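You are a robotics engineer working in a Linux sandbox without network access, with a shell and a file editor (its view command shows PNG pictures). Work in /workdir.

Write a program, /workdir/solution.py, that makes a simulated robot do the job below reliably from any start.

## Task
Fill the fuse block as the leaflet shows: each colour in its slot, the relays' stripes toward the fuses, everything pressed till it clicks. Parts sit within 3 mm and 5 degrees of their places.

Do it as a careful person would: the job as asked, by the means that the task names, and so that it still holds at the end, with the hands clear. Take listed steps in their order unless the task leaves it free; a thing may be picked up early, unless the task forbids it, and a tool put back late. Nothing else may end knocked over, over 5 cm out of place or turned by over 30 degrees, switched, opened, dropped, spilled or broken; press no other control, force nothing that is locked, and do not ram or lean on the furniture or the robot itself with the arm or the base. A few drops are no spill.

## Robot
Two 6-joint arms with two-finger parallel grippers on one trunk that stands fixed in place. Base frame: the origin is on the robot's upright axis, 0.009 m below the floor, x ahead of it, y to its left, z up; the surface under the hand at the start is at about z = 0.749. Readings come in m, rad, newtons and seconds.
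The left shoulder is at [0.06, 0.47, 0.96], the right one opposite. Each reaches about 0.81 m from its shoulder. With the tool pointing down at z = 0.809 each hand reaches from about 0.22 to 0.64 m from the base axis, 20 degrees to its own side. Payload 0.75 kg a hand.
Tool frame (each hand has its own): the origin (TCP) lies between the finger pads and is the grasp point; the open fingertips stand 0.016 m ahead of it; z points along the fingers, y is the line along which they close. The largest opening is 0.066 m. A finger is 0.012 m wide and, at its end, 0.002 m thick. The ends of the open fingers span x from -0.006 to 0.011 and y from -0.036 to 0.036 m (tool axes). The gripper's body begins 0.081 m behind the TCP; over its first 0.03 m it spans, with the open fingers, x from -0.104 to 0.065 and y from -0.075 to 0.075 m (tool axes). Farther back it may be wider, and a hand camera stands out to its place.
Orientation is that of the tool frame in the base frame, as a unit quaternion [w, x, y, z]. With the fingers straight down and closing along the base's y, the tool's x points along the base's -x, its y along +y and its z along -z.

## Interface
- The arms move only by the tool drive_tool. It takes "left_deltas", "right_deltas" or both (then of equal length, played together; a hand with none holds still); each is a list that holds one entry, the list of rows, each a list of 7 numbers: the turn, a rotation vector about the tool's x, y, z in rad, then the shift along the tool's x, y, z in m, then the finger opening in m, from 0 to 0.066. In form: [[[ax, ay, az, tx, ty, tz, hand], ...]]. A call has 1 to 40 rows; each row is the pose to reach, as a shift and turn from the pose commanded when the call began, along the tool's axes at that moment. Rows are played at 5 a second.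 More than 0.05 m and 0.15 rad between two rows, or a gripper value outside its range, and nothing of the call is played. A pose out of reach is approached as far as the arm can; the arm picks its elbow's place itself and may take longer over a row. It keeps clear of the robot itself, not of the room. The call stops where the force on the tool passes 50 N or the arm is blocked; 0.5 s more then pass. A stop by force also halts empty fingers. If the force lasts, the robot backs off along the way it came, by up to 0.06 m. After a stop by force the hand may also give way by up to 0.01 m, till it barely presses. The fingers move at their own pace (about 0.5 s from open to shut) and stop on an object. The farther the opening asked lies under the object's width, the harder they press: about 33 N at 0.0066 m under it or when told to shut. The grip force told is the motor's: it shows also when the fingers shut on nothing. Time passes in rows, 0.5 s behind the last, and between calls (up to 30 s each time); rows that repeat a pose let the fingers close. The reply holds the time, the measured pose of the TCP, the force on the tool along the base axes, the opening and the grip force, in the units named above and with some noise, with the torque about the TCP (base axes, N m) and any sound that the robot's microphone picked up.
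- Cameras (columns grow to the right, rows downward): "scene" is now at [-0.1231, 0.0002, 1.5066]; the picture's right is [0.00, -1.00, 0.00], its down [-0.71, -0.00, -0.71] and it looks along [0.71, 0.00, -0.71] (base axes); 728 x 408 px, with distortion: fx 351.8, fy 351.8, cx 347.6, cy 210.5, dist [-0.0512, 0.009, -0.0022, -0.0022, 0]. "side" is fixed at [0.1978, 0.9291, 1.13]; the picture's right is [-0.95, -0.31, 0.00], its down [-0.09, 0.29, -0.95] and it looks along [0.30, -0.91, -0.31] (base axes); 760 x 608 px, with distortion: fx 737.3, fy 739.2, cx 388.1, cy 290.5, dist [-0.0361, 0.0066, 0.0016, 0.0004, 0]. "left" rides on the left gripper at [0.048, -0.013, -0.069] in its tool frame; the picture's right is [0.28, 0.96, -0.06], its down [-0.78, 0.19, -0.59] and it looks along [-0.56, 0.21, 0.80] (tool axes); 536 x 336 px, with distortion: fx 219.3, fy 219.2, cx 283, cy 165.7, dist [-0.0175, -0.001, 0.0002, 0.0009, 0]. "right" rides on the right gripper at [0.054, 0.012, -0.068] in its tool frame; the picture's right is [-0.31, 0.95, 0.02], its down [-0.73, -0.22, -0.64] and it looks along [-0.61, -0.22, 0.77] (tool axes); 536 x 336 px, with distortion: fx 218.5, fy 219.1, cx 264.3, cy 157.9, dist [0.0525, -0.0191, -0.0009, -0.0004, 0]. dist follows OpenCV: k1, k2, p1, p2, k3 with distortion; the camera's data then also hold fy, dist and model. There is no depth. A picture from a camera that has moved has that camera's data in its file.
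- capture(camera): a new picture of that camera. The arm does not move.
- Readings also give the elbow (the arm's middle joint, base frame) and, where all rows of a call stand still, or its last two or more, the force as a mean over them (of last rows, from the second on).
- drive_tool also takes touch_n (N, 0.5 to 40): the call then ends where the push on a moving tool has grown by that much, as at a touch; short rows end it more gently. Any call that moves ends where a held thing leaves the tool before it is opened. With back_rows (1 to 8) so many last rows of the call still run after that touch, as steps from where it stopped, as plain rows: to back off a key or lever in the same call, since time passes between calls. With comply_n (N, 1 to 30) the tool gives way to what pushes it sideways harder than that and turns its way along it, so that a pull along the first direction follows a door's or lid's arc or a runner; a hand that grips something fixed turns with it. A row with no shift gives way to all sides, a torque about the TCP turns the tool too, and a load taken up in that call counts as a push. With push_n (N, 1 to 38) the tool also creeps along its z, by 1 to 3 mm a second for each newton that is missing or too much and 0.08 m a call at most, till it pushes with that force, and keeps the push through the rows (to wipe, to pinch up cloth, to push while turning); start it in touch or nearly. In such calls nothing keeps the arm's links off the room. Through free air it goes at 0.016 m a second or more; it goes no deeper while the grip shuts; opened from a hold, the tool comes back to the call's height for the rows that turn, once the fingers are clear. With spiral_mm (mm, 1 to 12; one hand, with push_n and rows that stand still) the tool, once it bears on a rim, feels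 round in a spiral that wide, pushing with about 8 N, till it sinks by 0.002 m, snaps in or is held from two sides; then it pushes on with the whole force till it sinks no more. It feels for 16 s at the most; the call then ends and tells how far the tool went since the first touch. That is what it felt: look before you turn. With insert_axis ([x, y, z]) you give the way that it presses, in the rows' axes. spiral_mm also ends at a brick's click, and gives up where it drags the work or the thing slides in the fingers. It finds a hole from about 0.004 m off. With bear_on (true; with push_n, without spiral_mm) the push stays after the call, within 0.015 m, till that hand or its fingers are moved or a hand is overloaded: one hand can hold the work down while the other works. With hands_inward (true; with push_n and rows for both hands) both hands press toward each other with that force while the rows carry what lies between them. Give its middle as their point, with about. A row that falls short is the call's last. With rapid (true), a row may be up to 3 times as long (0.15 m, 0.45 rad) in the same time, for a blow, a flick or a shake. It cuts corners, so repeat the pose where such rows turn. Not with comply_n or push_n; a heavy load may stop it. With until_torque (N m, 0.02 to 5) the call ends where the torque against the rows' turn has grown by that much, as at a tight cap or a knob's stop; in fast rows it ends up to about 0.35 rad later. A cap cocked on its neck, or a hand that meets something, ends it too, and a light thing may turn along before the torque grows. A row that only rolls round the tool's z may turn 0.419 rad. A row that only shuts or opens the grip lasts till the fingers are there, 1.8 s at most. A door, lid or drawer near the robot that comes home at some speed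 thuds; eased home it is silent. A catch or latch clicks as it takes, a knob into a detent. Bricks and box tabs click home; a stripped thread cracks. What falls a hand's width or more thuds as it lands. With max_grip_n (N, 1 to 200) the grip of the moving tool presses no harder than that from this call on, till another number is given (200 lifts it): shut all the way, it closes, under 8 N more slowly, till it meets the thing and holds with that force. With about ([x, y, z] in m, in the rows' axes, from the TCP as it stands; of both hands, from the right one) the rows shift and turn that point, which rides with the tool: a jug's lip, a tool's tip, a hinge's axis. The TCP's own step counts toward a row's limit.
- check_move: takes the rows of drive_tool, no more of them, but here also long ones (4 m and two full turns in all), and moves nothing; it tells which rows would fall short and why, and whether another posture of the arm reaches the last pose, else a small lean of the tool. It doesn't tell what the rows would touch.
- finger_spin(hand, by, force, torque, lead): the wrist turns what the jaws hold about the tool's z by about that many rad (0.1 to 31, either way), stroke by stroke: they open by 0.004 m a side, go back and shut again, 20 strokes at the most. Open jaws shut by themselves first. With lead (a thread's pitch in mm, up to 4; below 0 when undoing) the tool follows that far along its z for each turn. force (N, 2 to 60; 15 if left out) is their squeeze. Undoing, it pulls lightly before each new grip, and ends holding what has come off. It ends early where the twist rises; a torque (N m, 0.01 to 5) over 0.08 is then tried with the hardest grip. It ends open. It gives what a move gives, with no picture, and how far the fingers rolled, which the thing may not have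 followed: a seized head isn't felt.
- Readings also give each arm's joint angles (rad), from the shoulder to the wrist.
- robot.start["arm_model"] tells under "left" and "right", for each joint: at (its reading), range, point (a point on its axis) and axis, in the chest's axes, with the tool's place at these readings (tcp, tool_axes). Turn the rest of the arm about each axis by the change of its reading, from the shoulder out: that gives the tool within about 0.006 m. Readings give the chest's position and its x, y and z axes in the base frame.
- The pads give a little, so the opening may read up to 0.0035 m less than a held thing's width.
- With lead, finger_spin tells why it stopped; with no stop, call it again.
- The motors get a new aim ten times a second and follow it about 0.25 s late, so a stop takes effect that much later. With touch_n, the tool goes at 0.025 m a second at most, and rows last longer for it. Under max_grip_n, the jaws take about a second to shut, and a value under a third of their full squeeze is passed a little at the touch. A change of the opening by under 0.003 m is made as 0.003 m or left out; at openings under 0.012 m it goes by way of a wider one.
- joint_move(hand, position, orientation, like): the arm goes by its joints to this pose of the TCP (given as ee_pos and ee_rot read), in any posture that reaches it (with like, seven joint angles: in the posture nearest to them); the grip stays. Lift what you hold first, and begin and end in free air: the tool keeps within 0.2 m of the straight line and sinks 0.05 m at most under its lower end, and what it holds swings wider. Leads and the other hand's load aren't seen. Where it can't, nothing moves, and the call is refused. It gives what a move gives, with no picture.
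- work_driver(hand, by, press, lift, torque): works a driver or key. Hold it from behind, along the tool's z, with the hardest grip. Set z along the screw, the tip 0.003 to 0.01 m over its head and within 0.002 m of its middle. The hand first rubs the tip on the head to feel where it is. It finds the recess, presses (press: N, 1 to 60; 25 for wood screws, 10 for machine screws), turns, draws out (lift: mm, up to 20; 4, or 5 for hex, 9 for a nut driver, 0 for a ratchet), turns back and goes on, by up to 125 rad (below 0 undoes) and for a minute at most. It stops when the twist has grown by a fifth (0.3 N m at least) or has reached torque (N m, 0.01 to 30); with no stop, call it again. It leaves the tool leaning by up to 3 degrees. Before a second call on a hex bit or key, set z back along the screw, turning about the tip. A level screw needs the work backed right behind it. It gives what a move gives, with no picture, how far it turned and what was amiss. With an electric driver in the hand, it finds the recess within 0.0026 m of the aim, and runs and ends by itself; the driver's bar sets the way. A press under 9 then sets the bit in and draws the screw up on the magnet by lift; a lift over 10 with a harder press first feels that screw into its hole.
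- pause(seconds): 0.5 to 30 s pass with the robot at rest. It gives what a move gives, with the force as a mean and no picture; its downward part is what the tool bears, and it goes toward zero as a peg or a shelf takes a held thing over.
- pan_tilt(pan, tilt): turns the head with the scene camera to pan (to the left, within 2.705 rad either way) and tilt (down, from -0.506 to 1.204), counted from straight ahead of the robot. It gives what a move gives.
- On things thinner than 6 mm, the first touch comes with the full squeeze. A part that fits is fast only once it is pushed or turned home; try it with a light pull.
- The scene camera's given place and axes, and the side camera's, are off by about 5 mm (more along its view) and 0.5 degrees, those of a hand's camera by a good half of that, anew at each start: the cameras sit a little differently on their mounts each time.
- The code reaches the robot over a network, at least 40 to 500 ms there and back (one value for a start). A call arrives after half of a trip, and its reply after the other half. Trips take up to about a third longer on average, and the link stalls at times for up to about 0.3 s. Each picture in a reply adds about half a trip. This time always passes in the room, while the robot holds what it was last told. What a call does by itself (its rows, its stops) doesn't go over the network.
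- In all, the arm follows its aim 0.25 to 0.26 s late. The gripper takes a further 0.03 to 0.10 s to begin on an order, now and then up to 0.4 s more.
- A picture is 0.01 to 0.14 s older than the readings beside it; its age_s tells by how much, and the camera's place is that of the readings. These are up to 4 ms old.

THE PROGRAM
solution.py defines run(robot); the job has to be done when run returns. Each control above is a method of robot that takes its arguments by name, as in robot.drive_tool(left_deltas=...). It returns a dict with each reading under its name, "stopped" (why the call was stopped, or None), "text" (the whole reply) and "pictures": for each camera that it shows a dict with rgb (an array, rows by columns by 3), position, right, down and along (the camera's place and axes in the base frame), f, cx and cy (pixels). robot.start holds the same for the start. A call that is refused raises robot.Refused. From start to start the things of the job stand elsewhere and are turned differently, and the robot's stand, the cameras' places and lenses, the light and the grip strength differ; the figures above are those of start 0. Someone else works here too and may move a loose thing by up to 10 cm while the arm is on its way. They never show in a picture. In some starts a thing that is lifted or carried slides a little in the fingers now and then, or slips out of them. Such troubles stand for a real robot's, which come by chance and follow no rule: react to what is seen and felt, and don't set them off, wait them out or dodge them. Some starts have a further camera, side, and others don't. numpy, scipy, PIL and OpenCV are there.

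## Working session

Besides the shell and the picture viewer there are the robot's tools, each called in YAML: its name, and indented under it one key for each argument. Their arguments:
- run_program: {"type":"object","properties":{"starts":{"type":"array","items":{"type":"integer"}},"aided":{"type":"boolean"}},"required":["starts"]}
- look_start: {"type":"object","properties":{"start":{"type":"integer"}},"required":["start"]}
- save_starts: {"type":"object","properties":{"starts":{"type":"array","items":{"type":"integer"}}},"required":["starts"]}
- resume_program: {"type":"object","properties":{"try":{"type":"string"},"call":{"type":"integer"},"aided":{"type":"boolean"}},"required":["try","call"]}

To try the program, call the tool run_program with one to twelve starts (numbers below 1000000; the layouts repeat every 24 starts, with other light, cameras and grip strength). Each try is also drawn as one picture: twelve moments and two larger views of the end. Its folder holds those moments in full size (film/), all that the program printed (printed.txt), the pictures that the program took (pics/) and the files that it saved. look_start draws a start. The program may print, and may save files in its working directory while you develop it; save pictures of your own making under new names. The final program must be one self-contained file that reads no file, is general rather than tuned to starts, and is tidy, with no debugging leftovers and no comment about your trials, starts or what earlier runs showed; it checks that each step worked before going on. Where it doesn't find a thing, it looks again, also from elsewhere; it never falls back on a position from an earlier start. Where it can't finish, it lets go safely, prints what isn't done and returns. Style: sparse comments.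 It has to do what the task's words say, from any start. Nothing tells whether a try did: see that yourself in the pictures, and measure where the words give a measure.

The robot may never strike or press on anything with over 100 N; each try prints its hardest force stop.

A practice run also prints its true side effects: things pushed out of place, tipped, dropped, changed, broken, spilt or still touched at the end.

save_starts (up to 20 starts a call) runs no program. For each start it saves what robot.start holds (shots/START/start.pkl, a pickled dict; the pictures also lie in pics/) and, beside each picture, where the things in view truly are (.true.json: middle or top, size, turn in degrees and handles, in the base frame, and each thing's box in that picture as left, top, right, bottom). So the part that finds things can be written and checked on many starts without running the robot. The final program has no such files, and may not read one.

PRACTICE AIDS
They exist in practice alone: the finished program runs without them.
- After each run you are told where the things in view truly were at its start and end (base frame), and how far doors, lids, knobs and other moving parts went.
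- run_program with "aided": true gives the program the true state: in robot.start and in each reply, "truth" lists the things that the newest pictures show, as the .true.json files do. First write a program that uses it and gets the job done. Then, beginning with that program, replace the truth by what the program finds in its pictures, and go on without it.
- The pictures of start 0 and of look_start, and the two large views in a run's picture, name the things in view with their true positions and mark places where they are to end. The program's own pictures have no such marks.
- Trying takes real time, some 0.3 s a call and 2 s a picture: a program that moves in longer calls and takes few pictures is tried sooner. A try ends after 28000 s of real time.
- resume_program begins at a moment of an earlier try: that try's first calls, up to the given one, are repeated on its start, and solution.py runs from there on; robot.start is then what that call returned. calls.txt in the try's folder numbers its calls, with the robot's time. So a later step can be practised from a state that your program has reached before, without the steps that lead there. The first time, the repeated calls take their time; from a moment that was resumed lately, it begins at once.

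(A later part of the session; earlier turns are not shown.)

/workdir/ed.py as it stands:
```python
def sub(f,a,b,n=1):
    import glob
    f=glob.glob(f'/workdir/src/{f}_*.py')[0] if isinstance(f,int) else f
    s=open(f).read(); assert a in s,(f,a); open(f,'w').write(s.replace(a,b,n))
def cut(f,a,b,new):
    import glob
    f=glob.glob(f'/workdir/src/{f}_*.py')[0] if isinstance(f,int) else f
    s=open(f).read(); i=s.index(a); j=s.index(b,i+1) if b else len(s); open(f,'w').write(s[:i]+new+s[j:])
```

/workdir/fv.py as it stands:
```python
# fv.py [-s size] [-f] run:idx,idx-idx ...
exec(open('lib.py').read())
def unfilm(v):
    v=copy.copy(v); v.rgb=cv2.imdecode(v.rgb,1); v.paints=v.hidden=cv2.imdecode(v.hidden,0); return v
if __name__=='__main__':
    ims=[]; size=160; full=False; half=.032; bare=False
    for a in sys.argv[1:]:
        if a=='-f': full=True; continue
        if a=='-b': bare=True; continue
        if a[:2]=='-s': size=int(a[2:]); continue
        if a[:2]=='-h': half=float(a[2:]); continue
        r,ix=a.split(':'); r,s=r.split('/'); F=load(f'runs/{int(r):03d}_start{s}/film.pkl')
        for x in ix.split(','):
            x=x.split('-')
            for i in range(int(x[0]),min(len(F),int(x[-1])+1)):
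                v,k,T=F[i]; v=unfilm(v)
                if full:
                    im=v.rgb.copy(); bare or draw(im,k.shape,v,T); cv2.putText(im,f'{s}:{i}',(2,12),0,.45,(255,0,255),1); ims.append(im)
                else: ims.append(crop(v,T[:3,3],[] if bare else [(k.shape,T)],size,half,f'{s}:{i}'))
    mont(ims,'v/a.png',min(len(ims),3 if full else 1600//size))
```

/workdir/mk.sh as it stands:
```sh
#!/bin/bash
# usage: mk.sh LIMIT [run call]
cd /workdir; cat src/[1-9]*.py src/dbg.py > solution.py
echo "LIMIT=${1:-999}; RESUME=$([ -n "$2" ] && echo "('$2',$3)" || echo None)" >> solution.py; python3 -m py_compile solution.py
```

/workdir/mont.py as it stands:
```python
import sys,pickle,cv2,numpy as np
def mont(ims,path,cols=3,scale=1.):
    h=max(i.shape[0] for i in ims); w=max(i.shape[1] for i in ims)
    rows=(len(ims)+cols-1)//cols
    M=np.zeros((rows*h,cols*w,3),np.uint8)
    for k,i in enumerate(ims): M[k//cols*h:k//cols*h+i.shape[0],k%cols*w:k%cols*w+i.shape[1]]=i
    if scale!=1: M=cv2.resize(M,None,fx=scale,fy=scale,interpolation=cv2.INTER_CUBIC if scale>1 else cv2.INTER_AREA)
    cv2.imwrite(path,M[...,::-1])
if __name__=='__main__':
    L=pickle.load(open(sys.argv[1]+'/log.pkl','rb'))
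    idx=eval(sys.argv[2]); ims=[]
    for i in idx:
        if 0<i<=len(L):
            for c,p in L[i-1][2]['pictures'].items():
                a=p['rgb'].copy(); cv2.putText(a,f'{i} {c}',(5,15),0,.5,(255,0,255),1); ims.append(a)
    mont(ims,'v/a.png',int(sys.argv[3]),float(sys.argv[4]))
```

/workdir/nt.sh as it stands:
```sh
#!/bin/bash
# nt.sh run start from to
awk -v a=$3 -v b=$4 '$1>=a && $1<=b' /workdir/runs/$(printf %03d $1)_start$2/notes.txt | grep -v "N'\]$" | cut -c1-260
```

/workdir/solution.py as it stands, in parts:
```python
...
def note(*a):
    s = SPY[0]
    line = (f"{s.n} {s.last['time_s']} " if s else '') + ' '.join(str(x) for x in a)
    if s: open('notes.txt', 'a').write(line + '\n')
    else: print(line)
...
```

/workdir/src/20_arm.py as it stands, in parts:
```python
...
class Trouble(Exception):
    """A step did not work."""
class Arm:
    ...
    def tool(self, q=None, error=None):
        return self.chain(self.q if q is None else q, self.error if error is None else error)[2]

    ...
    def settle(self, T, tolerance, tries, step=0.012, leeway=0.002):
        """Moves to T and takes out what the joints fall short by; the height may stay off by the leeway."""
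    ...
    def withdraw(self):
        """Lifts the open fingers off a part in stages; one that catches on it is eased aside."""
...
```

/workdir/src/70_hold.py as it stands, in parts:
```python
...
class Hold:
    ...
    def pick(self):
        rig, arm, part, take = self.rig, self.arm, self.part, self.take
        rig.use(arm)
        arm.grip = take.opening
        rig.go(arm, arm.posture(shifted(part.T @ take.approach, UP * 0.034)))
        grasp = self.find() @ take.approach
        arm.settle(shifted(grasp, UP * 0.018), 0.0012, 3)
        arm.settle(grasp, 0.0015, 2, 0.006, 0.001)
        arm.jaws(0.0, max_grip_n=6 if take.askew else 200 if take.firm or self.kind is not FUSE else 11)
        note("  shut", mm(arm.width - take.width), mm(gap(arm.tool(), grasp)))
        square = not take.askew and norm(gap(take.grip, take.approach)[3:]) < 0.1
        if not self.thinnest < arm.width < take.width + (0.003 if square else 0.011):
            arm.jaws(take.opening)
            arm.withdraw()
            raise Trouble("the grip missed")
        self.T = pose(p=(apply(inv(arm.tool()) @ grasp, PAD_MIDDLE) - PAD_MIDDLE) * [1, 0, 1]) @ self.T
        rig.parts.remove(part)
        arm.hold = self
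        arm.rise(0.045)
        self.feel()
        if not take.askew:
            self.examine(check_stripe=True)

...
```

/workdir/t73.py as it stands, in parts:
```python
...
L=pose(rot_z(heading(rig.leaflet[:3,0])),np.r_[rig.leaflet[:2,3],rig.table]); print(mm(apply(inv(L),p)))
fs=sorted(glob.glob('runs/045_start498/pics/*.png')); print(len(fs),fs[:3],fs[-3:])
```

```bash
cd /workdir && cat > e1.py <<'EOF'
from ed import *
sub(70,"""        arm.settle(grasp, 0.0015, 2, 0.006, 0.001)
""","""        arm.settle(grasp, 0.0015, 2, 0.006, 0.001)
        if arm.tool()[2, 3] > grasp[2, 3] + 0.0035:
            arm.settle(grasp, 0.002, 2, 0.003, 0.003)
        if arm.tool()[2, 3] > grasp[2, 3] + 0.0045 and len(part.failed) < 3:
            arm.withdraw()
            raise Trouble("the fingers did not get down round the part")
""")
EOF
python3 e1.py; ./mk.sh 80; ./nt.sh 45 498 82 112 | cut -c1-200; python3 fv.py -s260 -h.05 45/498:0-11
```

```text
82 166.9 colours [5, 6, 5, 5, 6, 6, 4, 3, 1, 2, 0, 3, 2, 0, 2, 4, 1, 0]
82 166.9 stock black-relay(0.56,-0.16,t0,w1.01) red-cap(0.69,-0.31,t0,w0.94) blue-fuse(0.65,0.50,t90,w0.94) yellow-fuse(0.41,0.37,t0,w0.92) orange-fuse(0.21,0.30,t90,w0.92) blue-fuse(0.42,0.32,t0,w0.9
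82 166.9 ==== seat 5 can white cpu 108 wall 349 rss 297
82 166.9  plan 4.0 0 white-can(0.75,-0.21,t90,w0.79)
88 207.1  inspect right 3 white-can(0.75,-0.21,t90,w0.79) -> white-can(0.75,-0.21,t90,w0.88) [-0.1  0.2  1.4] 0.05 0 f0 f1 f2
88 207.1  take 3.1 tilt 48 50 lean 0  [-2.6  1.5  1.5] 30.0 43.2
90 214.1   hover 0.79 [-0.3  0.2 -0.6] f3
91 215.8     settle [-1.3  0.8  0. ]
92 216.9     settle [-0.4  1.2 -0.3]
93 217.9     settle [0.4 2.1 1.8]
94 219.7     settle [-3.3 -1.2 -9.2]
95 220.9     settle [-1.3 -1.  -5.5]
96 222.5   shut -30.0 [  6.9   6.6   6.  -22.3  19.1  11.3]
98 225.3     withdraw [-2.1 -1.3 -2.3] [12.6, 2.8, -6.5] -0.3
99 226.8     withdraw [-3.1 -0.7 -2.4] [13.7, 3.9, -4.4] -0.3
99 226.8 TROUBLE the grip missed 
99 226.8 ==== seat 5 can white cpu 112 wall 397 rss 297
99 226.8  plan 4.2 0 white-can(0.75,-0.21,t90,w0.88)
105 235.9  inspect right 3 white-can(0.75,-0.21,t90,w0.88) -> white-can(0.76,-0.21,t90,w0.94) [ 9.7 -4.1  0.2] 0.08 0 f4 f5 f6
105 235.9  take 6.5 tilt 53 47 lean 3  [-2.6  1.5  7.7] 30.0 44.7
107 240.1   hover 0.77 [ 0.6  0.6 -0.5] f7
108 241.7     settle [-0.2  0.3 -0.7]
109 243.5     settle [-2.1  0.4 -4.1]
110 244.5     settle [0.5 1.9 0. ]
111 246.1   shut -1.4 [  1.1   0.    2.3  31.8 -15.2   8.1]
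```

View /workdir/v/a.png

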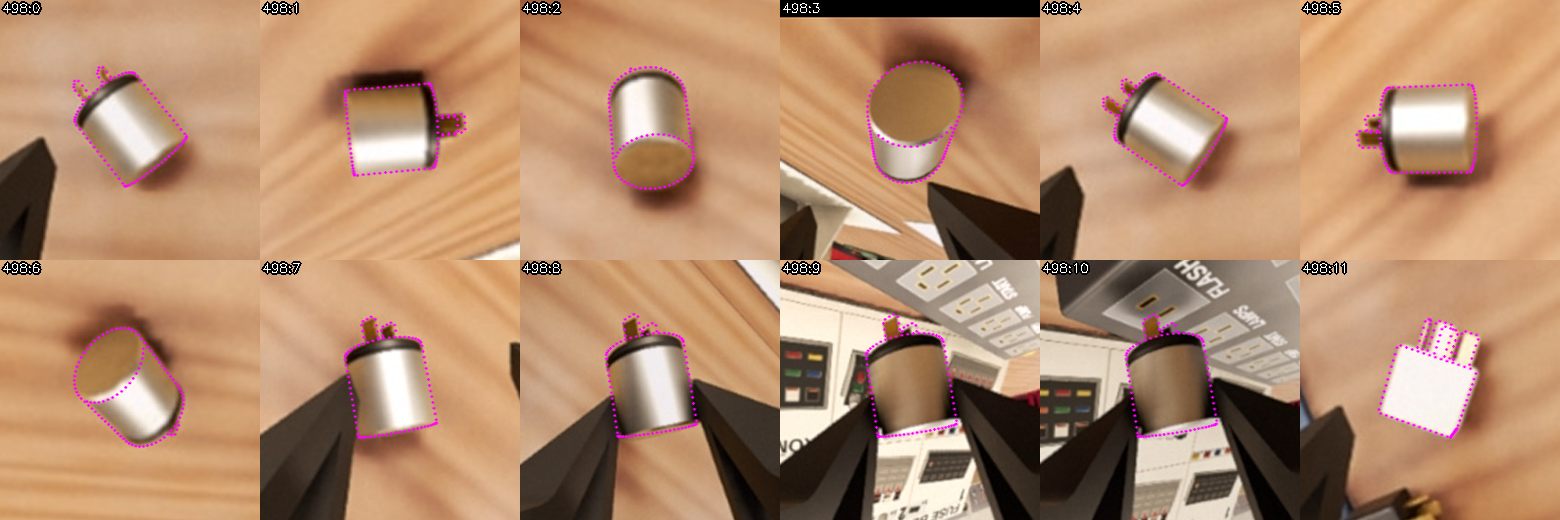

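```bash
cd /workdir && mkdir -p old/v40 && cp src/*.py old/v40/ && python3 final.py solution.py && wc -l solution.py && grep -c "note(" solution.py
```

```text
once: ['run']
attrs never read: set()
unused tamp {'cost'}
2193 lines; longest 142
2192 solution.py
0
```

run_program:
  starts: [1000,1001,1003,1004,1005,1006]

```text
start 1000: the program ran to its end; ended at 1714 s after 881 calls; force stops 0; side effects: none; picture: runs/046_start1000/film.png
truly, at the start (base frame, m): fuse block middle [0.507, 0.086, 0.779], turned -64.0 degrees; cube relay middle [0.598, -0.325, 0.759], turned -11.0 degrees; cube relay middle [0.434, 0.399, 0.773], turned 150.0 degrees; cube relay middle [0.458, 0.35, 0.773], turned -13.0 degrees; cube relay middle [0.532, -0.327, 0.759], turned 56.0 degrees; cube relay middle [0.448, -0.22, 0.759], turned 76.0 degrees; flasher can middle [0.395, -0.076, 0.76], turned -40.0 degrees; blade fuse middle [0.335, 0.124, 0.749], turned -121.0 degrees; blade fuse middle [0.544, 0.503, 0.749], turned -91.0 degrees; blade fuse middle [0.271, 0.178, 0.749], turned -125.0 degrees; blade fuse middle [0.539, 0.443, 0.749], turned -93.0 degrees; blade fuse middle [0.308, 0.488, 0.749], turned 56.0 degrees; blade fuse middle [0.604, 0.233, 0.749], turned 104.0 degrees; blade fuse middle [0.574, -0.183, 0.772], turned -81.0 degrees; blade fuse middle [0.617, -0.176, 0.772], turned -81.0 degrees; blade fuse middle [0.456, 0.495, 0.749], turned 85.0 degrees
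truly, at the end (base frame, m): fuse block middle [0.507, 0.086, 0.779], turned -64.0 degrees; cube relay middle [0.533, 0.124, 0.803], turned -66.0 degrees; cube relay middle [0.572, 0.043, 0.802], turned -65.0 degrees; cube relay middle [0.553, 0.083, 0.802], turned -64.0 degrees; cube relay middle [0.494, 0.205, 0.802], turned -65.0 degrees; cube relay middle [0.514, 0.164, 0.803], turned -65.0 degrees; flasher can middle [0.592, 0.002, 0.805], turned 114.0 degrees; blade fuse middle [0.453, 0.185, 0.8], turned 116.0 degrees; blade fuse middle [0.472, 0.145, 0.8], turned 116.0 degrees; blade fuse middle [0.492, 0.104, 0.8], turned 116.0 degrees; blade fuse middle [0.421, 0.169, 0.8], turned 116.0 degrees; blade fuse middle [0.44, 0.129, 0.8], turned 116.0 degrees; blade fuse middle [0.551, -0.018, 0.8], turned 116.0 degrees; blade fuse middle [0.512, 0.063, 0.8], turned -64.0 degrees; blade fuse middle [0.531, 0.022, 0.8], turned -64.0 degrees; blade fuse middle [0.459, 0.088, 0.8], turned 116.0 degrees
18 of 18 parts are seated.

start 1001: the program ran to its end; ended at 4129 s after 2007 calls; force stops 2, the hardest at 50 N; side effects: pdc relay on the floor; picture: runs/046_start1001/film.png
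truly, at the start (base frame, m): fuse block middle [0.501, 0.01, 0.772], turned -82.0 degrees; cube relay middle [0.689, -0.32, 0.752], turned 163.0 degrees; cube relay middle [0.471, 0.335, 0.766], turned -83.0 degrees; cube relay middle [0.478, 0.28, 0.766], turned -83.0 degrees; cube relay middle [0.397, -0.121, 0.752], turned -11.0 degrees; cube relay middle [0.571, -0.352, 0.752], turned 3.0 degrees; flasher can middle [0.407, -0.216, 0.753], turned 77.0 degrees; blade fuse middle [0.338, 0.07, 0.742], turned 84.0 degrees; blade fuse middle [0.522, 0.476, 0.742], turned -100.0 degrees; blade fuse middle [0.356, 0.137, 0.742], turned -1.0 degrees; blade fuse middle [0.684, 0.38, 0.742], turned 5.0 degrees; blade fuse middle [0.277, 0.256, 0.742], turned 166.0 degrees; blade fuse middle [0.446, 0.412, 0.742], turned 98.0 degrees; blade fuse middle [0.525, -0.251, 0.765], turned -89.0 degrees; blade fuse middle [0.569, -0.25, 0.765], turned -89.0 degrees; blade fuse middle [0.323, 0.322, 0.742], turned 11.0 degrees
truly, at the end (base frame, m): fuse block middle [0.444, -0.014, 0.774], turned -109.0 degrees; cube relay middle [0.621, -1.416, 0.012], turned -36.0 degrees; cube relay middle [0.504, 0.037, 0.798], turned -109.0 degrees; cube relay middle [0.518, 0.08, 0.796], turned -109.0 degrees; cube relay middle [0.475, -0.048, 0.798], turned -108.0 degrees; cube relay middle [0.461, -0.09, 0.799], turned -109.0 degrees; flasher can middle [0.447, -0.133, 0.803], turned -108.0 degrees; blade fuse middle [0.398, -0.021, 0.795], turned 71.0 degrees; blade fuse middle [0.46, 0.052, 0.794], turned 71.0 degrees; blade fuse middle [0.446, 0.01, 0.795], turned 71.0 degrees; blade fuse middle [0.441, 0.107, 0.793], turned 71.0 degrees; blade fuse middle [0.426, 0.064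, 0.794], turned 71.0 degrees; blade fuse middle [0.403, -0.118, 0.797], turned 71.0 degrees; blade fuse middle [0.412, 0.021, 0.795], turned -109.0 degrees; blade fuse middle [0.417, -0.076, 0.796], turned -109.0 degrees; blade fuse middle [0.432, -0.033, 0.795], turned 71.0 degrees
A step failed: the grip missed
A step failed: the grip missed
A step failed: stopped in row 10 (left hand): the arm was blocked (hand on something outside); the commanded pose is now the measured one
A step failed: the part slipped out
A step failed: the grip missed
A step failed: stopped in row 4 (left hand): the force on the tool passed its limit at 50 N (the readings are from after the stop); the commanded pose is now the measured one
18 of 18 parts are seated.

start 1003: the program ran to its end; ended at 1591 s after 830 calls; force stops 0; side effects: none; picture: runs/046_start1003/film.png
truly, at the start (base frame, m): fuse block middle [0.501, 0.125, 0.765], turned -93.0 degrees; cube relay middle [0.465, -0.274, 0.745], turned -113.0 degrees; cube relay middle [0.52, 0.413, 0.76], turned 77.0 degrees; cube relay middle [0.508, 0.36, 0.76], turned -58.0 degrees; cube relay middle [0.582, 0.348, 0.753], turned 169.0 degrees; cube relay middle [0.37, -0.226, 0.745], turned 44.0 degrees; flasher can middle [0.614, -0.209, 0.746], turned 73.0 degrees; blade fuse middle [0.44, -0.143, 0.75], turned 87.0 degrees; blade fuse middle [0.547, 0.293, 0.736], turned -170.0 degrees; blade fuse middle [0.702, 0.365, 0.736], turned -171.0 degrees; blade fuse middle [0.598, 0.52, 0.736], turned 0.0 degrees; blade fuse middle [0.676, 0.452, 0.736], turned 31.0 degrees; blade fuse middle [0.321, 0.23, 0.736], turned -67.0 degrees; blade fuse middle [0.462, -0.129, 0.758], turned -91.0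 degrees; blade fuse middle [0.505, -0.13, 0.758], turned 89.0 degrees; blade fuse middle [0.407, 0.561, 0.736], turned -52.0 degrees
truly, at the end (base frame, m): fuse block middle [0.501, 0.125, 0.765], turned -93.0 degrees; cube relay middle [0.542, 0.146, 0.789], turned -93.0 degrees; cube relay middle [0.538, 0.056, 0.789], turned -93.0 degrees; cube relay middle [0.54, 0.101, 0.789], turned -93.0 degrees; cube relay middle [0.546, 0.235, 0.789], turned -93.0 degrees; cube relay middle [0.544, 0.19, 0.789], turned -93.0 degrees; flasher can middle [0.536, 0.011, 0.792], turned -93.0 degrees; blade fuse middle [0.5, 0.238, 0.786], turned 87.0 degrees; blade fuse middle [0.49, 0.013, 0.786], turned 87.0 degrees; blade fuse middle [0.496, 0.148, 0.787], turned 87.0 degrees; blade fuse middle [0.494, 0.103, 0.786], turned 87.0 degrees; blade fuse middle [0.462, 0.195, 0.786], turned 87.0 degrees; blade fuse middle [0.498, 0.193, 0.786], turned 87.0 degrees; blade fuse middle [0.464, 0.24, 0.786], turned -93.0 degrees; blade fuse middle [0.492, 0.057, 0.787], turned 87.0 degrees; blade fuse middle [0.46, 0.15, 0.786], turned 87.0 degrees
18 of 18 parts are seated.

start 1004: the program ran to its end; ended at 1329 s after 837 calls; force stops 0; side effects: none; picture: runs/046_start1004/film.png
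truly, at the start (base frame, m): fuse block middle [0.516, -0.013, 0.778], turned -90.0 degrees; cube relay middle [0.586, -0.411, 0.758], turned 13.0 degrees; cube relay middle [0.527, -0.22, 0.772], turned -85.0 degrees; cube relay middle [0.532, -0.275, 0.772], turned -128.0 degrees; cube relay middle [0.418, -0.319, 0.758], turned -102.0 degrees; cube relay middle [0.683, -0.275, 0.758], turned 137.0 degrees; flasher can middle [0.407, -0.256, 0.759], turned -111.0 degrees; blade fuse middle [0.358, 0.366, 0.748], turned 81.0 degrees; blade fuse middle [0.343, 0.164, 0.748], turned 66.0 degrees; blade fuse middle [0.437, 0.164, 0.751], turned 122.0 degrees; blade fuse middle [0.593, 0.159, 0.748], turned -80.0 degrees; blade fuse middle [0.324, 0.373, 0.748], turned -147.0 degrees; blade fuse middle [0.408, -0.006, 0.748], turned 30.0 degrees; blade fuse middle [0.466, 0.271, 0.771], turned -85.0 degrees; blade fuse middle [0.51, 0.275, 0.771], turned -85.0 degrees; blade fuse middle [0.504, 0.376, 0.75], turned -2.0 degrees
truly, at the end (base frame, m): fuse block middle [0.516, -0.013, 0.778], turned -90.0 degrees; cube relay middle [0.555, 0.1, 0.802], turned -90.0 degrees; cube relay middle [0.556, 0.055, 0.801], turned -90.0 degrees; cube relay middle [0.556, 0.01, 0.801], turned -90.0 degrees; cube relay middle [0.556, -0.035, 0.801], turned -90.0 degrees; cube relay middle [0.556, -0.08, 0.801], turned -90.0 degrees; flasher can middle [0.556, -0.125, 0.805], turned -90.0 degrees; blade fuse middle [0.474, -0.035, 0.799], turned 90.0 degrees; blade fuse middle [0.51, 0.055, 0.799], turned 90.0 degrees; blade fuse middle [0.51, 0.01, 0.799], turned 90.0 degrees; blade fuse middle [0.474, 0.1, 0.799], turned 90.0 degrees; blade fuse middle [0.51, -0.08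, 0.799], turned 90.0 degrees; blade fuse middle [0.51, -0.125, 0.799], turned 90.0 degrees; blade fuse middle [0.51, -0.035, 0.799], turned -90.0 degrees; blade fuse middle [0.474, 0.055, 0.799], turned -90.0 degrees; blade fuse middle [0.474, 0.01, 0.799], turned 90.0 degrees
A step failed: the fingers did not get down round the part
A step failed: the fingers did not get down round the part
18 of 18 parts are seated.

start 1005: the program ran to its end; ended at 1575 s after 896 calls; force stops 0; side effects: none; picture: runs/046_start1005/film.png
truly, at the start (base frame, m): fuse block middle [0.468, 0.054, 0.769], turned -107.0 degrees; cube relay middle [0.4, -0.143, 0.757], turned 93.0 degrees; cube relay middle [0.454, -0.21, 0.763], turned 39.0 degrees; cube relay middle [0.462, -0.156, 0.763], turned 40.0 degrees; cube relay middle [0.404, -0.323, 0.749], turned 149.0 degrees; cube relay middle [0.302, -0.219, 0.749], turned -1.0 degrees; flasher can middle [0.601, -0.178, 0.75], turned 54.0 degrees; blade fuse middle [0.675, 0.43, 0.739], turned 165.0 degrees; blade fuse middle [0.289, 0.107, 0.739], turned -104.0 degrees; blade fuse middle [0.36, 0.271, 0.739], turned -75.0 degrees; blade fuse middle [0.508, 0.508, 0.739], turned -164.0 degrees; blade fuse middle [0.497, 0.245, 0.742], turned -2.0 degrees; blade fuse middle [0.292, 0.38, 0.739], turned 45.0 degrees; blade fuse middle [0.493, 0.339, 0.762], turned -98.0 degrees; blade fuse middle [0.536, 0.333, 0.762], turned -98.0 degrees; blade fuse middle [0.548, 0.434, 0.742], turned 114.0 degrees
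truly, at the end (base frame, m): fuse block middle [0.468, 0.054, 0.769], turned -107.0 degrees; cube relay middle [0.513, 0.064, 0.793], turned -107.0 degrees; cube relay middle [0.486, -0.022, 0.793], turned -107.0 degrees; cube relay middle [0.54, 0.15, 0.792], turned -107.0 degrees; cube relay middle [0.499, 0.02, 0.793], turned -107.0 degrees; cube relay middle [0.526, 0.107, 0.793], turned -108.0 degrees; flasher can middle [0.473, -0.065, 0.796], turned -108.0 degrees; blade fuse middle [0.421, 0.045, 0.79], turned 73.0 degrees; blade fuse middle [0.482, 0.121, 0.79], turned 73.0 degrees; blade fuse middle [0.408, 0.002, 0.79], turned 73.0 degrees; blade fuse middle [0.435, 0.088, 0.79], turned 73.0 degrees; blade fuse middle [0.448, 0.131, 0.79], turned 73.0 degrees; blade fuse middle [0.429, -0.051, 0.79], turned 73.0 degrees; blade fuse middle [0.456, 0.034, 0.79], turned 73.0 degrees; blade fuse middle [0.442, -0.008, 0.79], turned 73.0 degrees; blade fuse middle [0.461, 0.174, 0.79], turned 73.0 degrees
A step failed: the fingers did not get down round the part
A step failed: the fingers did not get down round the part
18 of 18 parts are seated.

start 1006: the program ran to its end; ended at 1809 s after 991 calls; force stops 0; side effects: none; picture: runs/046_start1006/film.png
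truly, at the start (base frame, m): fuse block middle [0.569, 0.017, 0.779], turned -97.0 degrees; cube relay middle [0.446, -0.262, 0.767], turned 68.0 degrees; cube relay middle [0.554, -0.258, 0.773], turned 113.0 degrees; cube relay middle [0.535, -0.186, 0.773], turned 121.0 degrees; cube relay middle [0.518, -0.36, 0.759], turned 11.0 degrees; cube relay middle [0.645, -0.302, 0.759], turned -51.0 degrees; flasher can middle [0.599, -0.383, 0.76], turned 14.0 degrees; blade fuse middle [0.55, 0.407, 0.749], turned 104.0 degrees; blade fuse middle [0.301, 0.158, 0.749], turned 157.0 degrees; blade fuse middle [0.679, 0.212, 0.754], turned 120.0 degrees; blade fuse middle [0.399, 0.425, 0.749], turned 67.0 degrees; blade fuse middle [0.458, 0.045, 0.749], turned -19.0 degrees; blade fuse middle [0.484, 0.248, 0.749], turned 70.0 degrees; blade fuse middle [0.575, 0.306, 0.772], turned -88.0 degrees; blade fuse middle [0.619, 0.308, 0.772], turned -88.0 degrees; blade fuse middle [0.643, 0.45, 0.749], turned -140.0 degrees
truly, at the end (base frame, m): fuse block middle [0.564, 0.021, 0.779], turned -96.0 degrees; cube relay middle [0.606, 0.039, 0.803], turned -97.0 degrees; cube relay middle [0.596, -0.05, 0.803], turned -97.0 degrees; cube relay middle [0.601, -0.005, 0.803], turned -96.0 degrees; cube relay middle [0.616, 0.129, 0.803], turned -97.0 degrees; cube relay middle [0.611, 0.084, 0.803], turned -98.0 degrees; flasher can middle [0.591, -0.095, 0.806], turned -98.0 degrees; blade fuse middle [0.519, 0.004, 0.8], turned 84.0 degrees; blade fuse middle [0.565, 0.089, 0.8], turned 84.0 degrees; blade fuse middle [0.514, -0.041, 0.8], turned 84.0 degrees; blade fuse middle [0.535, 0.138, 0.8], turned 84.0 degrees; blade fuse middle [0.55, -0.045, 0.8],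 turned 84.0 degrees; blade fuse middle [0.545, -0.09, 0.8], turned 84.0 degrees; blade fuse middle [0.524, 0.049, 0.8], turned -96.0 degrees; blade fuse middle [0.53, 0.093, 0.8], turned -96.0 degrees; blade fuse middle [0.555, 0.0, 0.8], turned 84.0 degrees
A step failed: the fingers did not get down round the part
A step failed: the fingers did not get down round the part
A step failed: the grip missed
18 of 18 parts are seated.
```

View /workdir/runs/046_start1001/film.png

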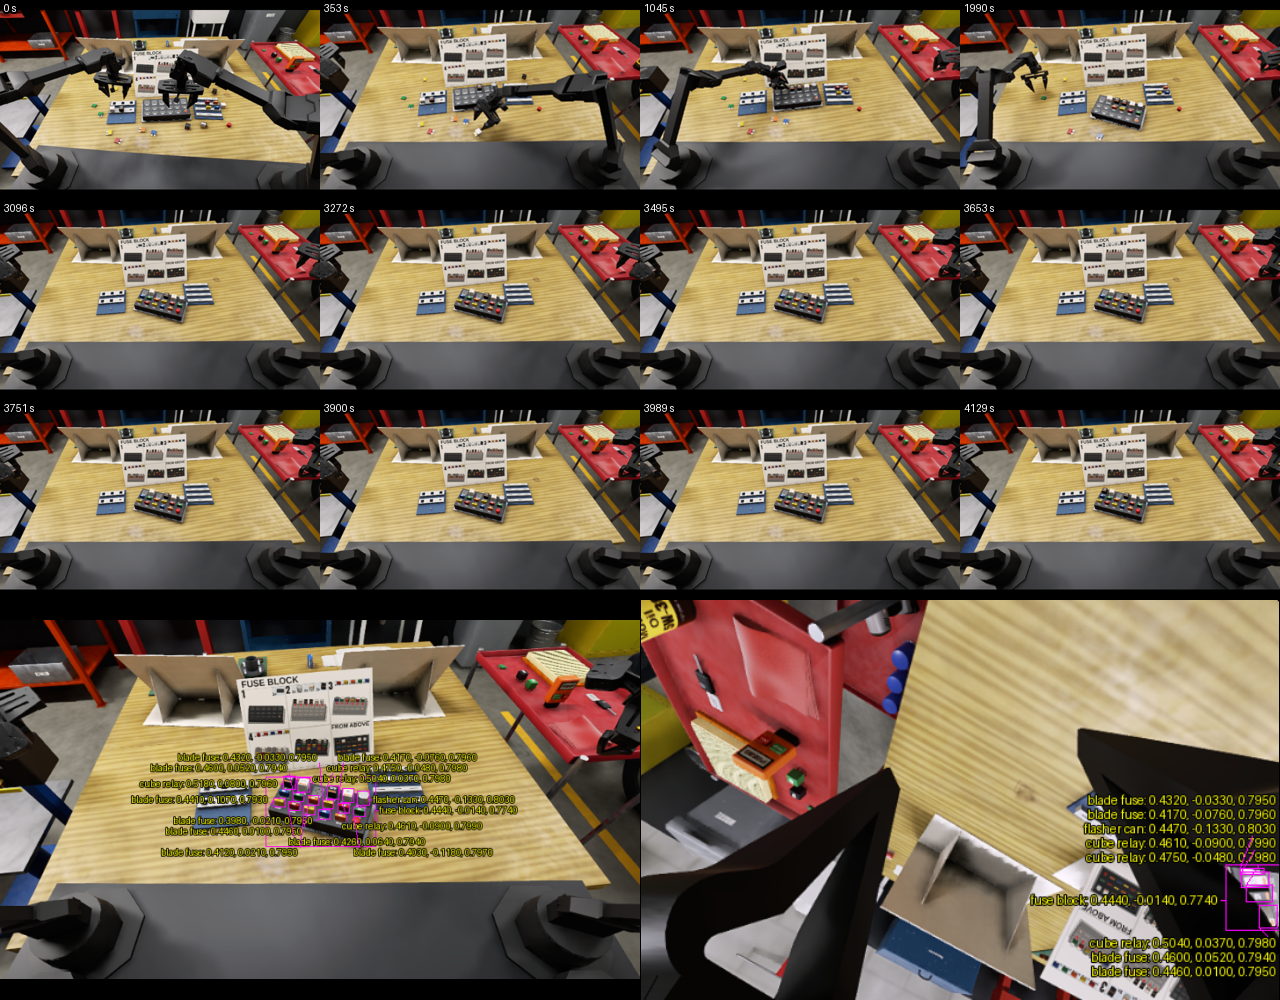

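```bash
cd /workdir && d=runs/046_start1001; ls $d; head -5 $d/calls.txt | cut -c1-250; grep -n "stop\|heard" $d/calls.txt | cut -c1-200 | head -40; ls $d/pics | wc -l; ls $d/pics | grep scene.png | sort -n | tr '\n' ' '
```

```text
calls.txt
film
film.png
pics
printed.txt
solution.py
1 2.3 s drive_tool
2 3.2 s joint_move
3 6.4 s drive_tool
4 7.3 s joint_move
5 8.5 s pan_tilt
1294
000_scene.png 008_scene.png 095_scene.png 374_scene.png 479_scene.png 539_scene.png 622_scene.png 673_scene.png 696_scene.png 746_scene.png 819_scene.png 881_scene.png 1135_scene.png 1432_scene.png 1499_scene.png 1535_scene.png 1578_scene.png 1584_scene.png 1590_scene.png 1619_scene.png 1625_scene.png 1631_scene.png 1659_scene.png 1665_scene.png 1671_scene.png 1712_scene.png 1718_scene.png 1724_scene.png 1754_scene.png 1760_scene.png 1766_scene.png 1793_scene.png 1799_scene.png 1805_scene.png 1834_scene.png 1840_scene.png 1846_scene.png 1873_scene.png 1879_scene.png 1885_scene.png 1914_scene.png 1920_scene.png 1926_scene.png 1953_scene.png 1959_scene.png 1965_scene.png 1993_scene.png 1999_scene.png 2005_scene.png 2034_scene.png 
```

```bash
cd /workdir && cat > pv.py <<'EOF'
# pv.py run/start cam n,n,a-b [cols] [x0,y0,x1,y1] [scale]
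import sys,glob,cv2,numpy as np
from mont import mont
r,s=sys.argv[1].split('/'); cams=sys.argv[2].split(','); ims=[]
for x in sys.argv[3].split(','):
    x=x.split('-')
    for n in range(int(x[0]),int(x[-1])+1):
        for c in cams:
            for f in glob.glob(f'runs/{int(r):03d}_start{s}/pics/{n:03d}_{c}.png'):
                im=cv2.imread(f)[...,::-1]
                if len(sys.argv)>5 and sys.argv[5]!='-': a,b,cc,d=map(int,sys.argv[5].split(',')); im=im[b:d,a:cc]
                k=float(sys.argv[6]) if len(sys.argv)>6 else 1
                im=cv2.resize(np.ascontiguousarray(im),None,fx=k,fy=k,interpolation=cv2.INTER_CUBIC if k>1 else cv2.INTER_AREA)
                cv2.putText(im,f'{n}{c[0]}',(2,14),0,.5,(0,0,0),3);cv2.putText(im,f'{n}{c[0]}',(2,14),0,.5,(255,255,0),1); ims.append(im)
print(len(ims)); mont(ims,'v/a.png',int(sys.argv[4]) if len(sys.argv)>4 else 4)
EOF
python3 pv.py 46/1001 scene 8,95,374,479,539,622,673,696,746,819,881,1135 3 170,90,520,270 1.5
```

```text
12
```

View /workdir/v/a.png

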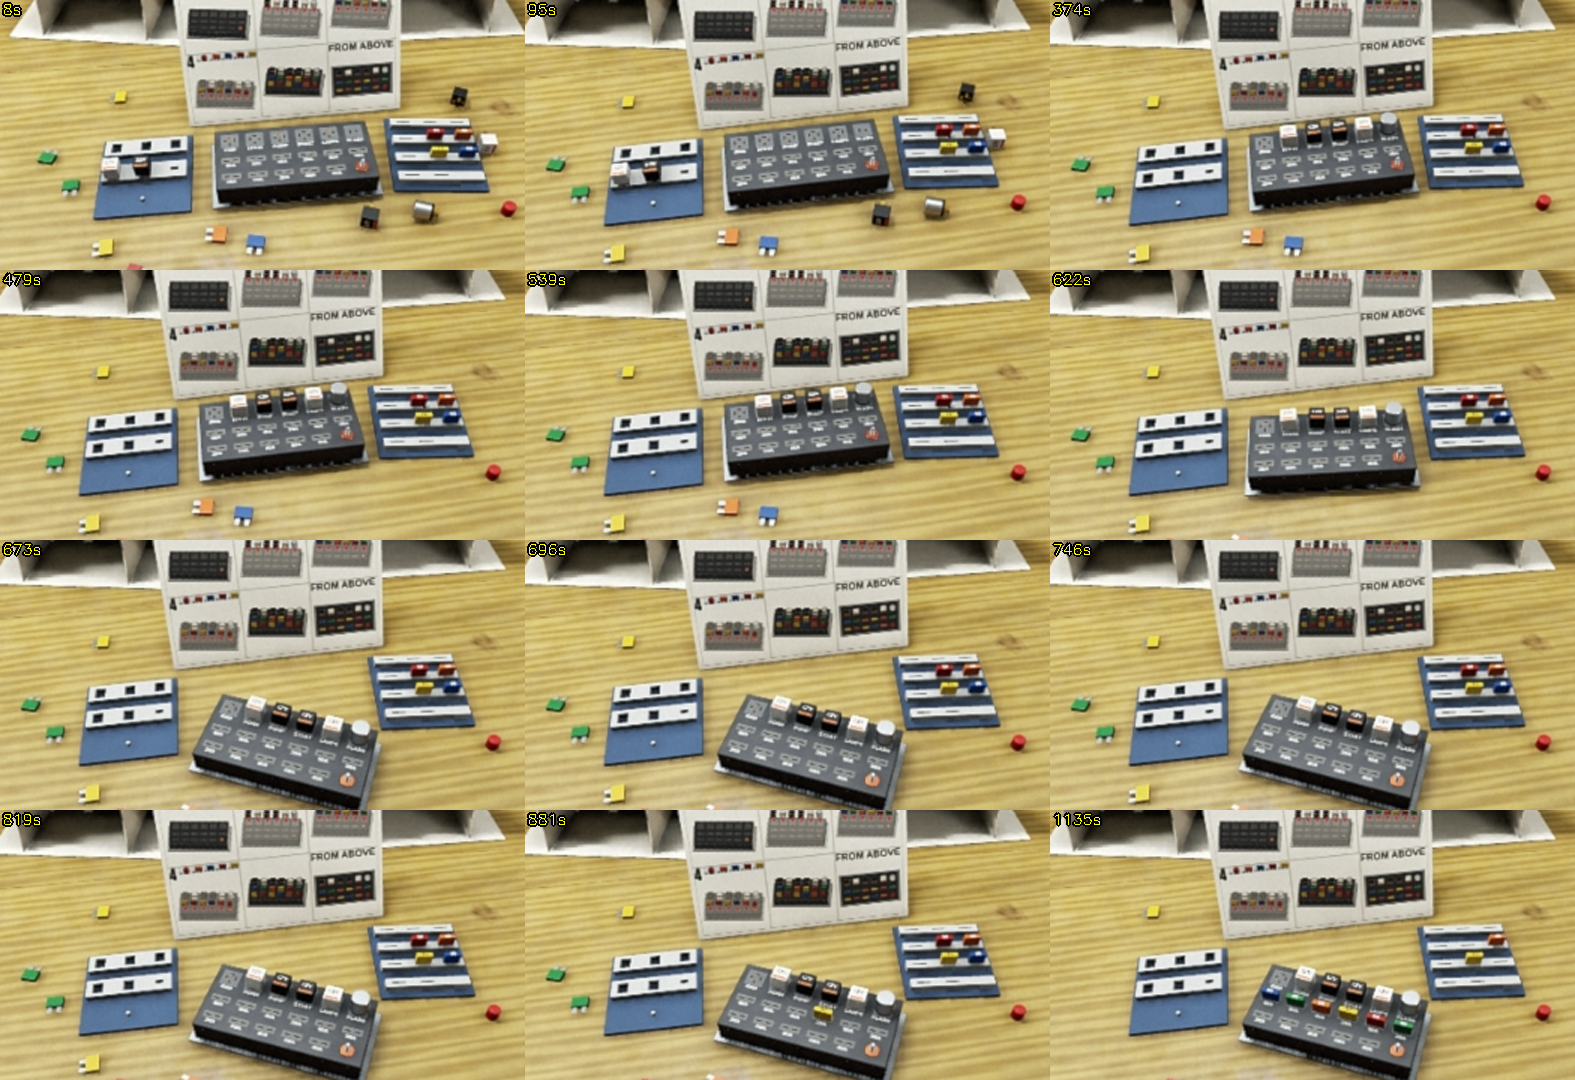

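```bash
cd /workdir && python3 pv.py 46/1001 left,right 110-372 10 - .3
```

```text
56
```

View /workdir/v/a.png

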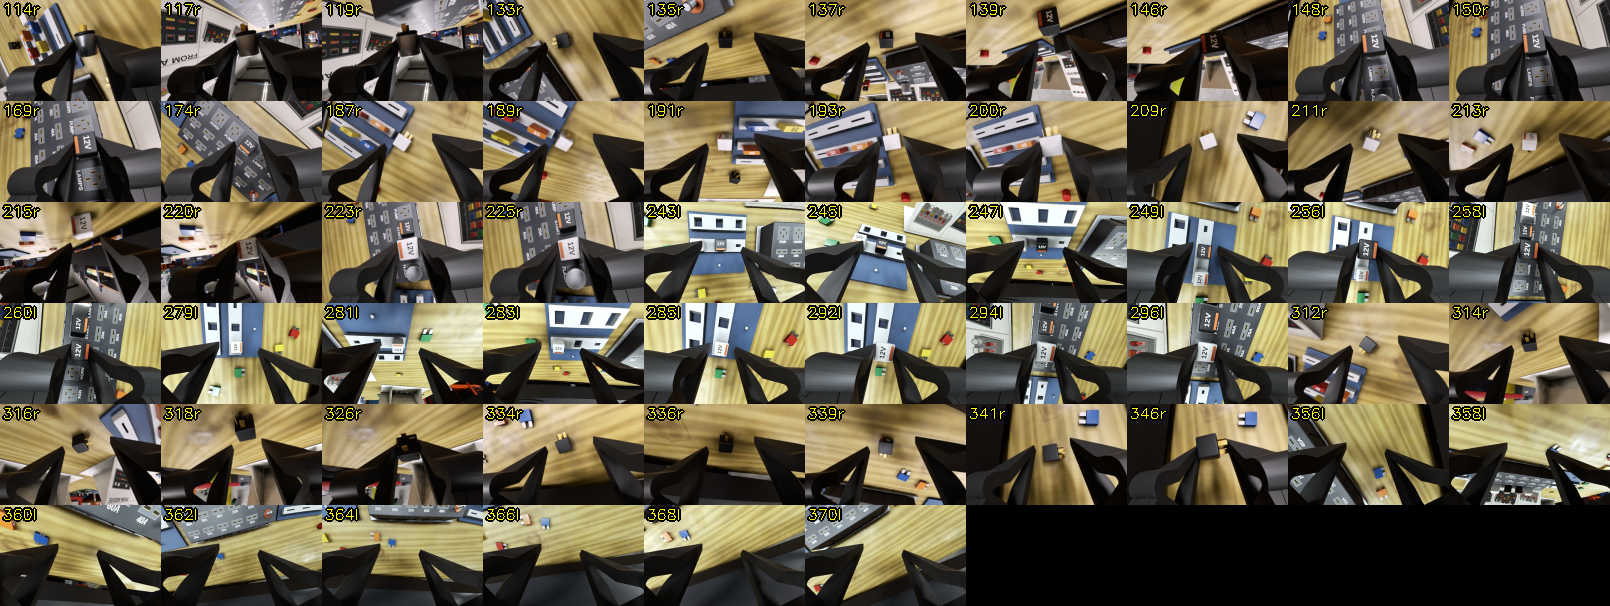

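```bash
cd /workdir && python3 pv.py 46/1001 right 334,336,339,341,346 3 150,70,420,270 2; sed -n 338,358p runs/046_start1001/calls.txt | tr '\n' ';'
```

```text
5
338 647.8 s drive_tool;339 647.9 s capture;340 650.8 s drive_tool;341 651.0 s capture;342 656.1 s drive_tool;343 656.2 s capture;344 661.0 s drive_tool;345 661.1 s capture;346 669.1 s drive_tool;347 669.2 s capture;348 670.8 s drive_tool;349 671.8 s drive_tool;350 673.8 s drive_tool;351 674.8 s drive_tool;352 675.8 s drive_tool;353 676.9 s drive_tool;354 678.3 s drive_tool;355 679.8 s drive_tool;356 684.7 s drive_tool;357 684.8 s capture;358 690.2 s drive_tool;
```

View /workdir/v/a.png

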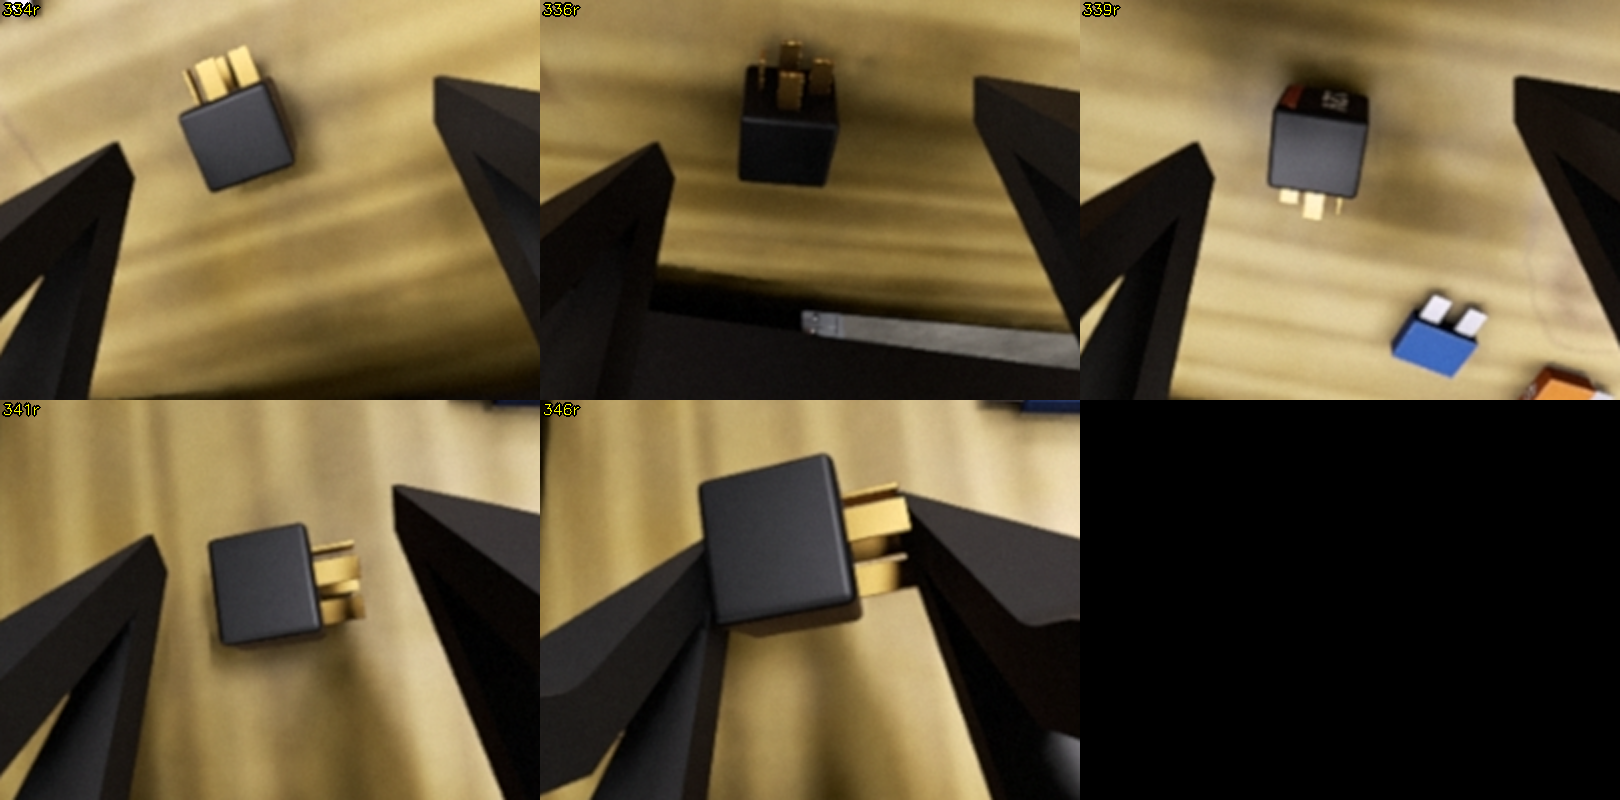

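```bash
cd /workdir && sed -n 358,405p runs/046_start1001/calls.txt | sed 's/drive_tool/d/;s/ s / /' | tr '\n' ';'; echo; cat runs/046_start1001/pics/346_right.json | tr -d ' \n' | cut -c1-600; echo; ls runs/046_start1001/film
```

```text
358 690.2 d;359 690.3 capture;360 693.2 d;361 693.3 capture;362 696.8 d;363 697.0 capture;364 702.2 d;365 702.3 capture;366 715.4 d;367 719.2 d;368 719.4 capture;369 721.0 d;370 722.8 d;371 723.8 d;372 724.9 d;373 726.3 d;374 727.7 d;375 729.2 d;376 737.5 d;377 741.0 d;378 741.1 capture;379 742.9 d;380 743.0 capture;381 745.8 d;382 745.9 capture;383 750.1 d;384 750.2 capture;385 755.8 d;386 755.9 capture;387 787.9 d;388 788.0 capture;389 790.2 d;390 790.3 capture;391 792.3 d;392 792.4 capture;393 794.7 d;394 794.8 capture;395 797.5 d;396 797.6 capture;397 799.9 d;398 800.0 capture;399 802.3 d;400 802.4 capture;401 804.3 d;402 804.4 capture;403 806.0 d;404 806.1 capture;405 807.7 d;
{"position":[0.3002,-0.0288,0.8928],"right":[0.9732,0.0082,-0.2298],"down":[-0.0305,-0.9859,-0.1645],"along":[-0.2279,0.1672,-0.9592],"f":238.7,"cx":271.5,"cy":173.5,"fy":238.3,"dist":[-0.0123,-0.0116,-0.0004,-0.0028,0],"model":"radial","age_s":0.024}

00_0s.png
01_353s.png
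02_1045s.png
03_1990s.png
04_3096s.png
05_3272s.png
06_3495s.png
07_3653s.png
08_3751s.png
09_3900s.png
10_3989s.png
11_4129s.png
```

```bash
cd /workdir && cat > cm.py <<'EOF'
# cm.py run/start picfrom picto : calls around these pictures
import sys,glob,os
r,s=sys.argv[1].split('/'); d=f'runs/{int(r):03d}_start{s}'
P=sorted((int(os.path.basename(f).split('_')[0]),os.path.basename(f)[:-4]) for f in glob.glob(d+'/pics/*.png')); P=[p for p in P if p[0]]
k=0;cur=0;out=[];t0=0
for l in open(d+'/calls.txt'):
    n,t,_,name=l.split()[:4]
    if name=='capture': cur=P[k][0]; name='<'+P[k][1]+'>'; k+=1
    if int(sys.argv[2])<=cur<=int(sys.argv[3]): out.append(f"{n}:{float(t)-t0:.1f}{name.replace('drive_tool','')}")
    t0=float(t)
print(k,len(P),*out)
EOF
python3 cm.py 46/1001 312 360; python3 pv.py 46/1001 left,right 376-672 10 - .3
```

```text
643 643 276:0.1<312_right> 277:3.2 278:0.1<314_right> 279:2.6 280:0.2<316_right> 281:8.7 282:0.2<318_right> 283:1.6 284:1.0 285:1.1 286:1.8 287:1.0 288:2.1 289:0.1<326_right> 290:6.2 291:1.6 292:1.7 293:1.0 294:1.5 295:1.4 296:3.4 297:0.1<334_right> 298:2.2 299:0.2<336_right> 300:3.6 301:0.1<339_right> 302:4.9 303:0.2<341_right> 304:1.5 305:1.9 306:1.0 307:2.0 308:0.2<346_right> 309:4.7 310:1.5 311:1.8 312:0.9 313:1.4 314:1.4 315:3.6 316:3.5 317:0.1<356_left> 318:2.2 319:0.1<358_left> 320:3.8 321:0.1<360_left> 322:2.9
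116
```

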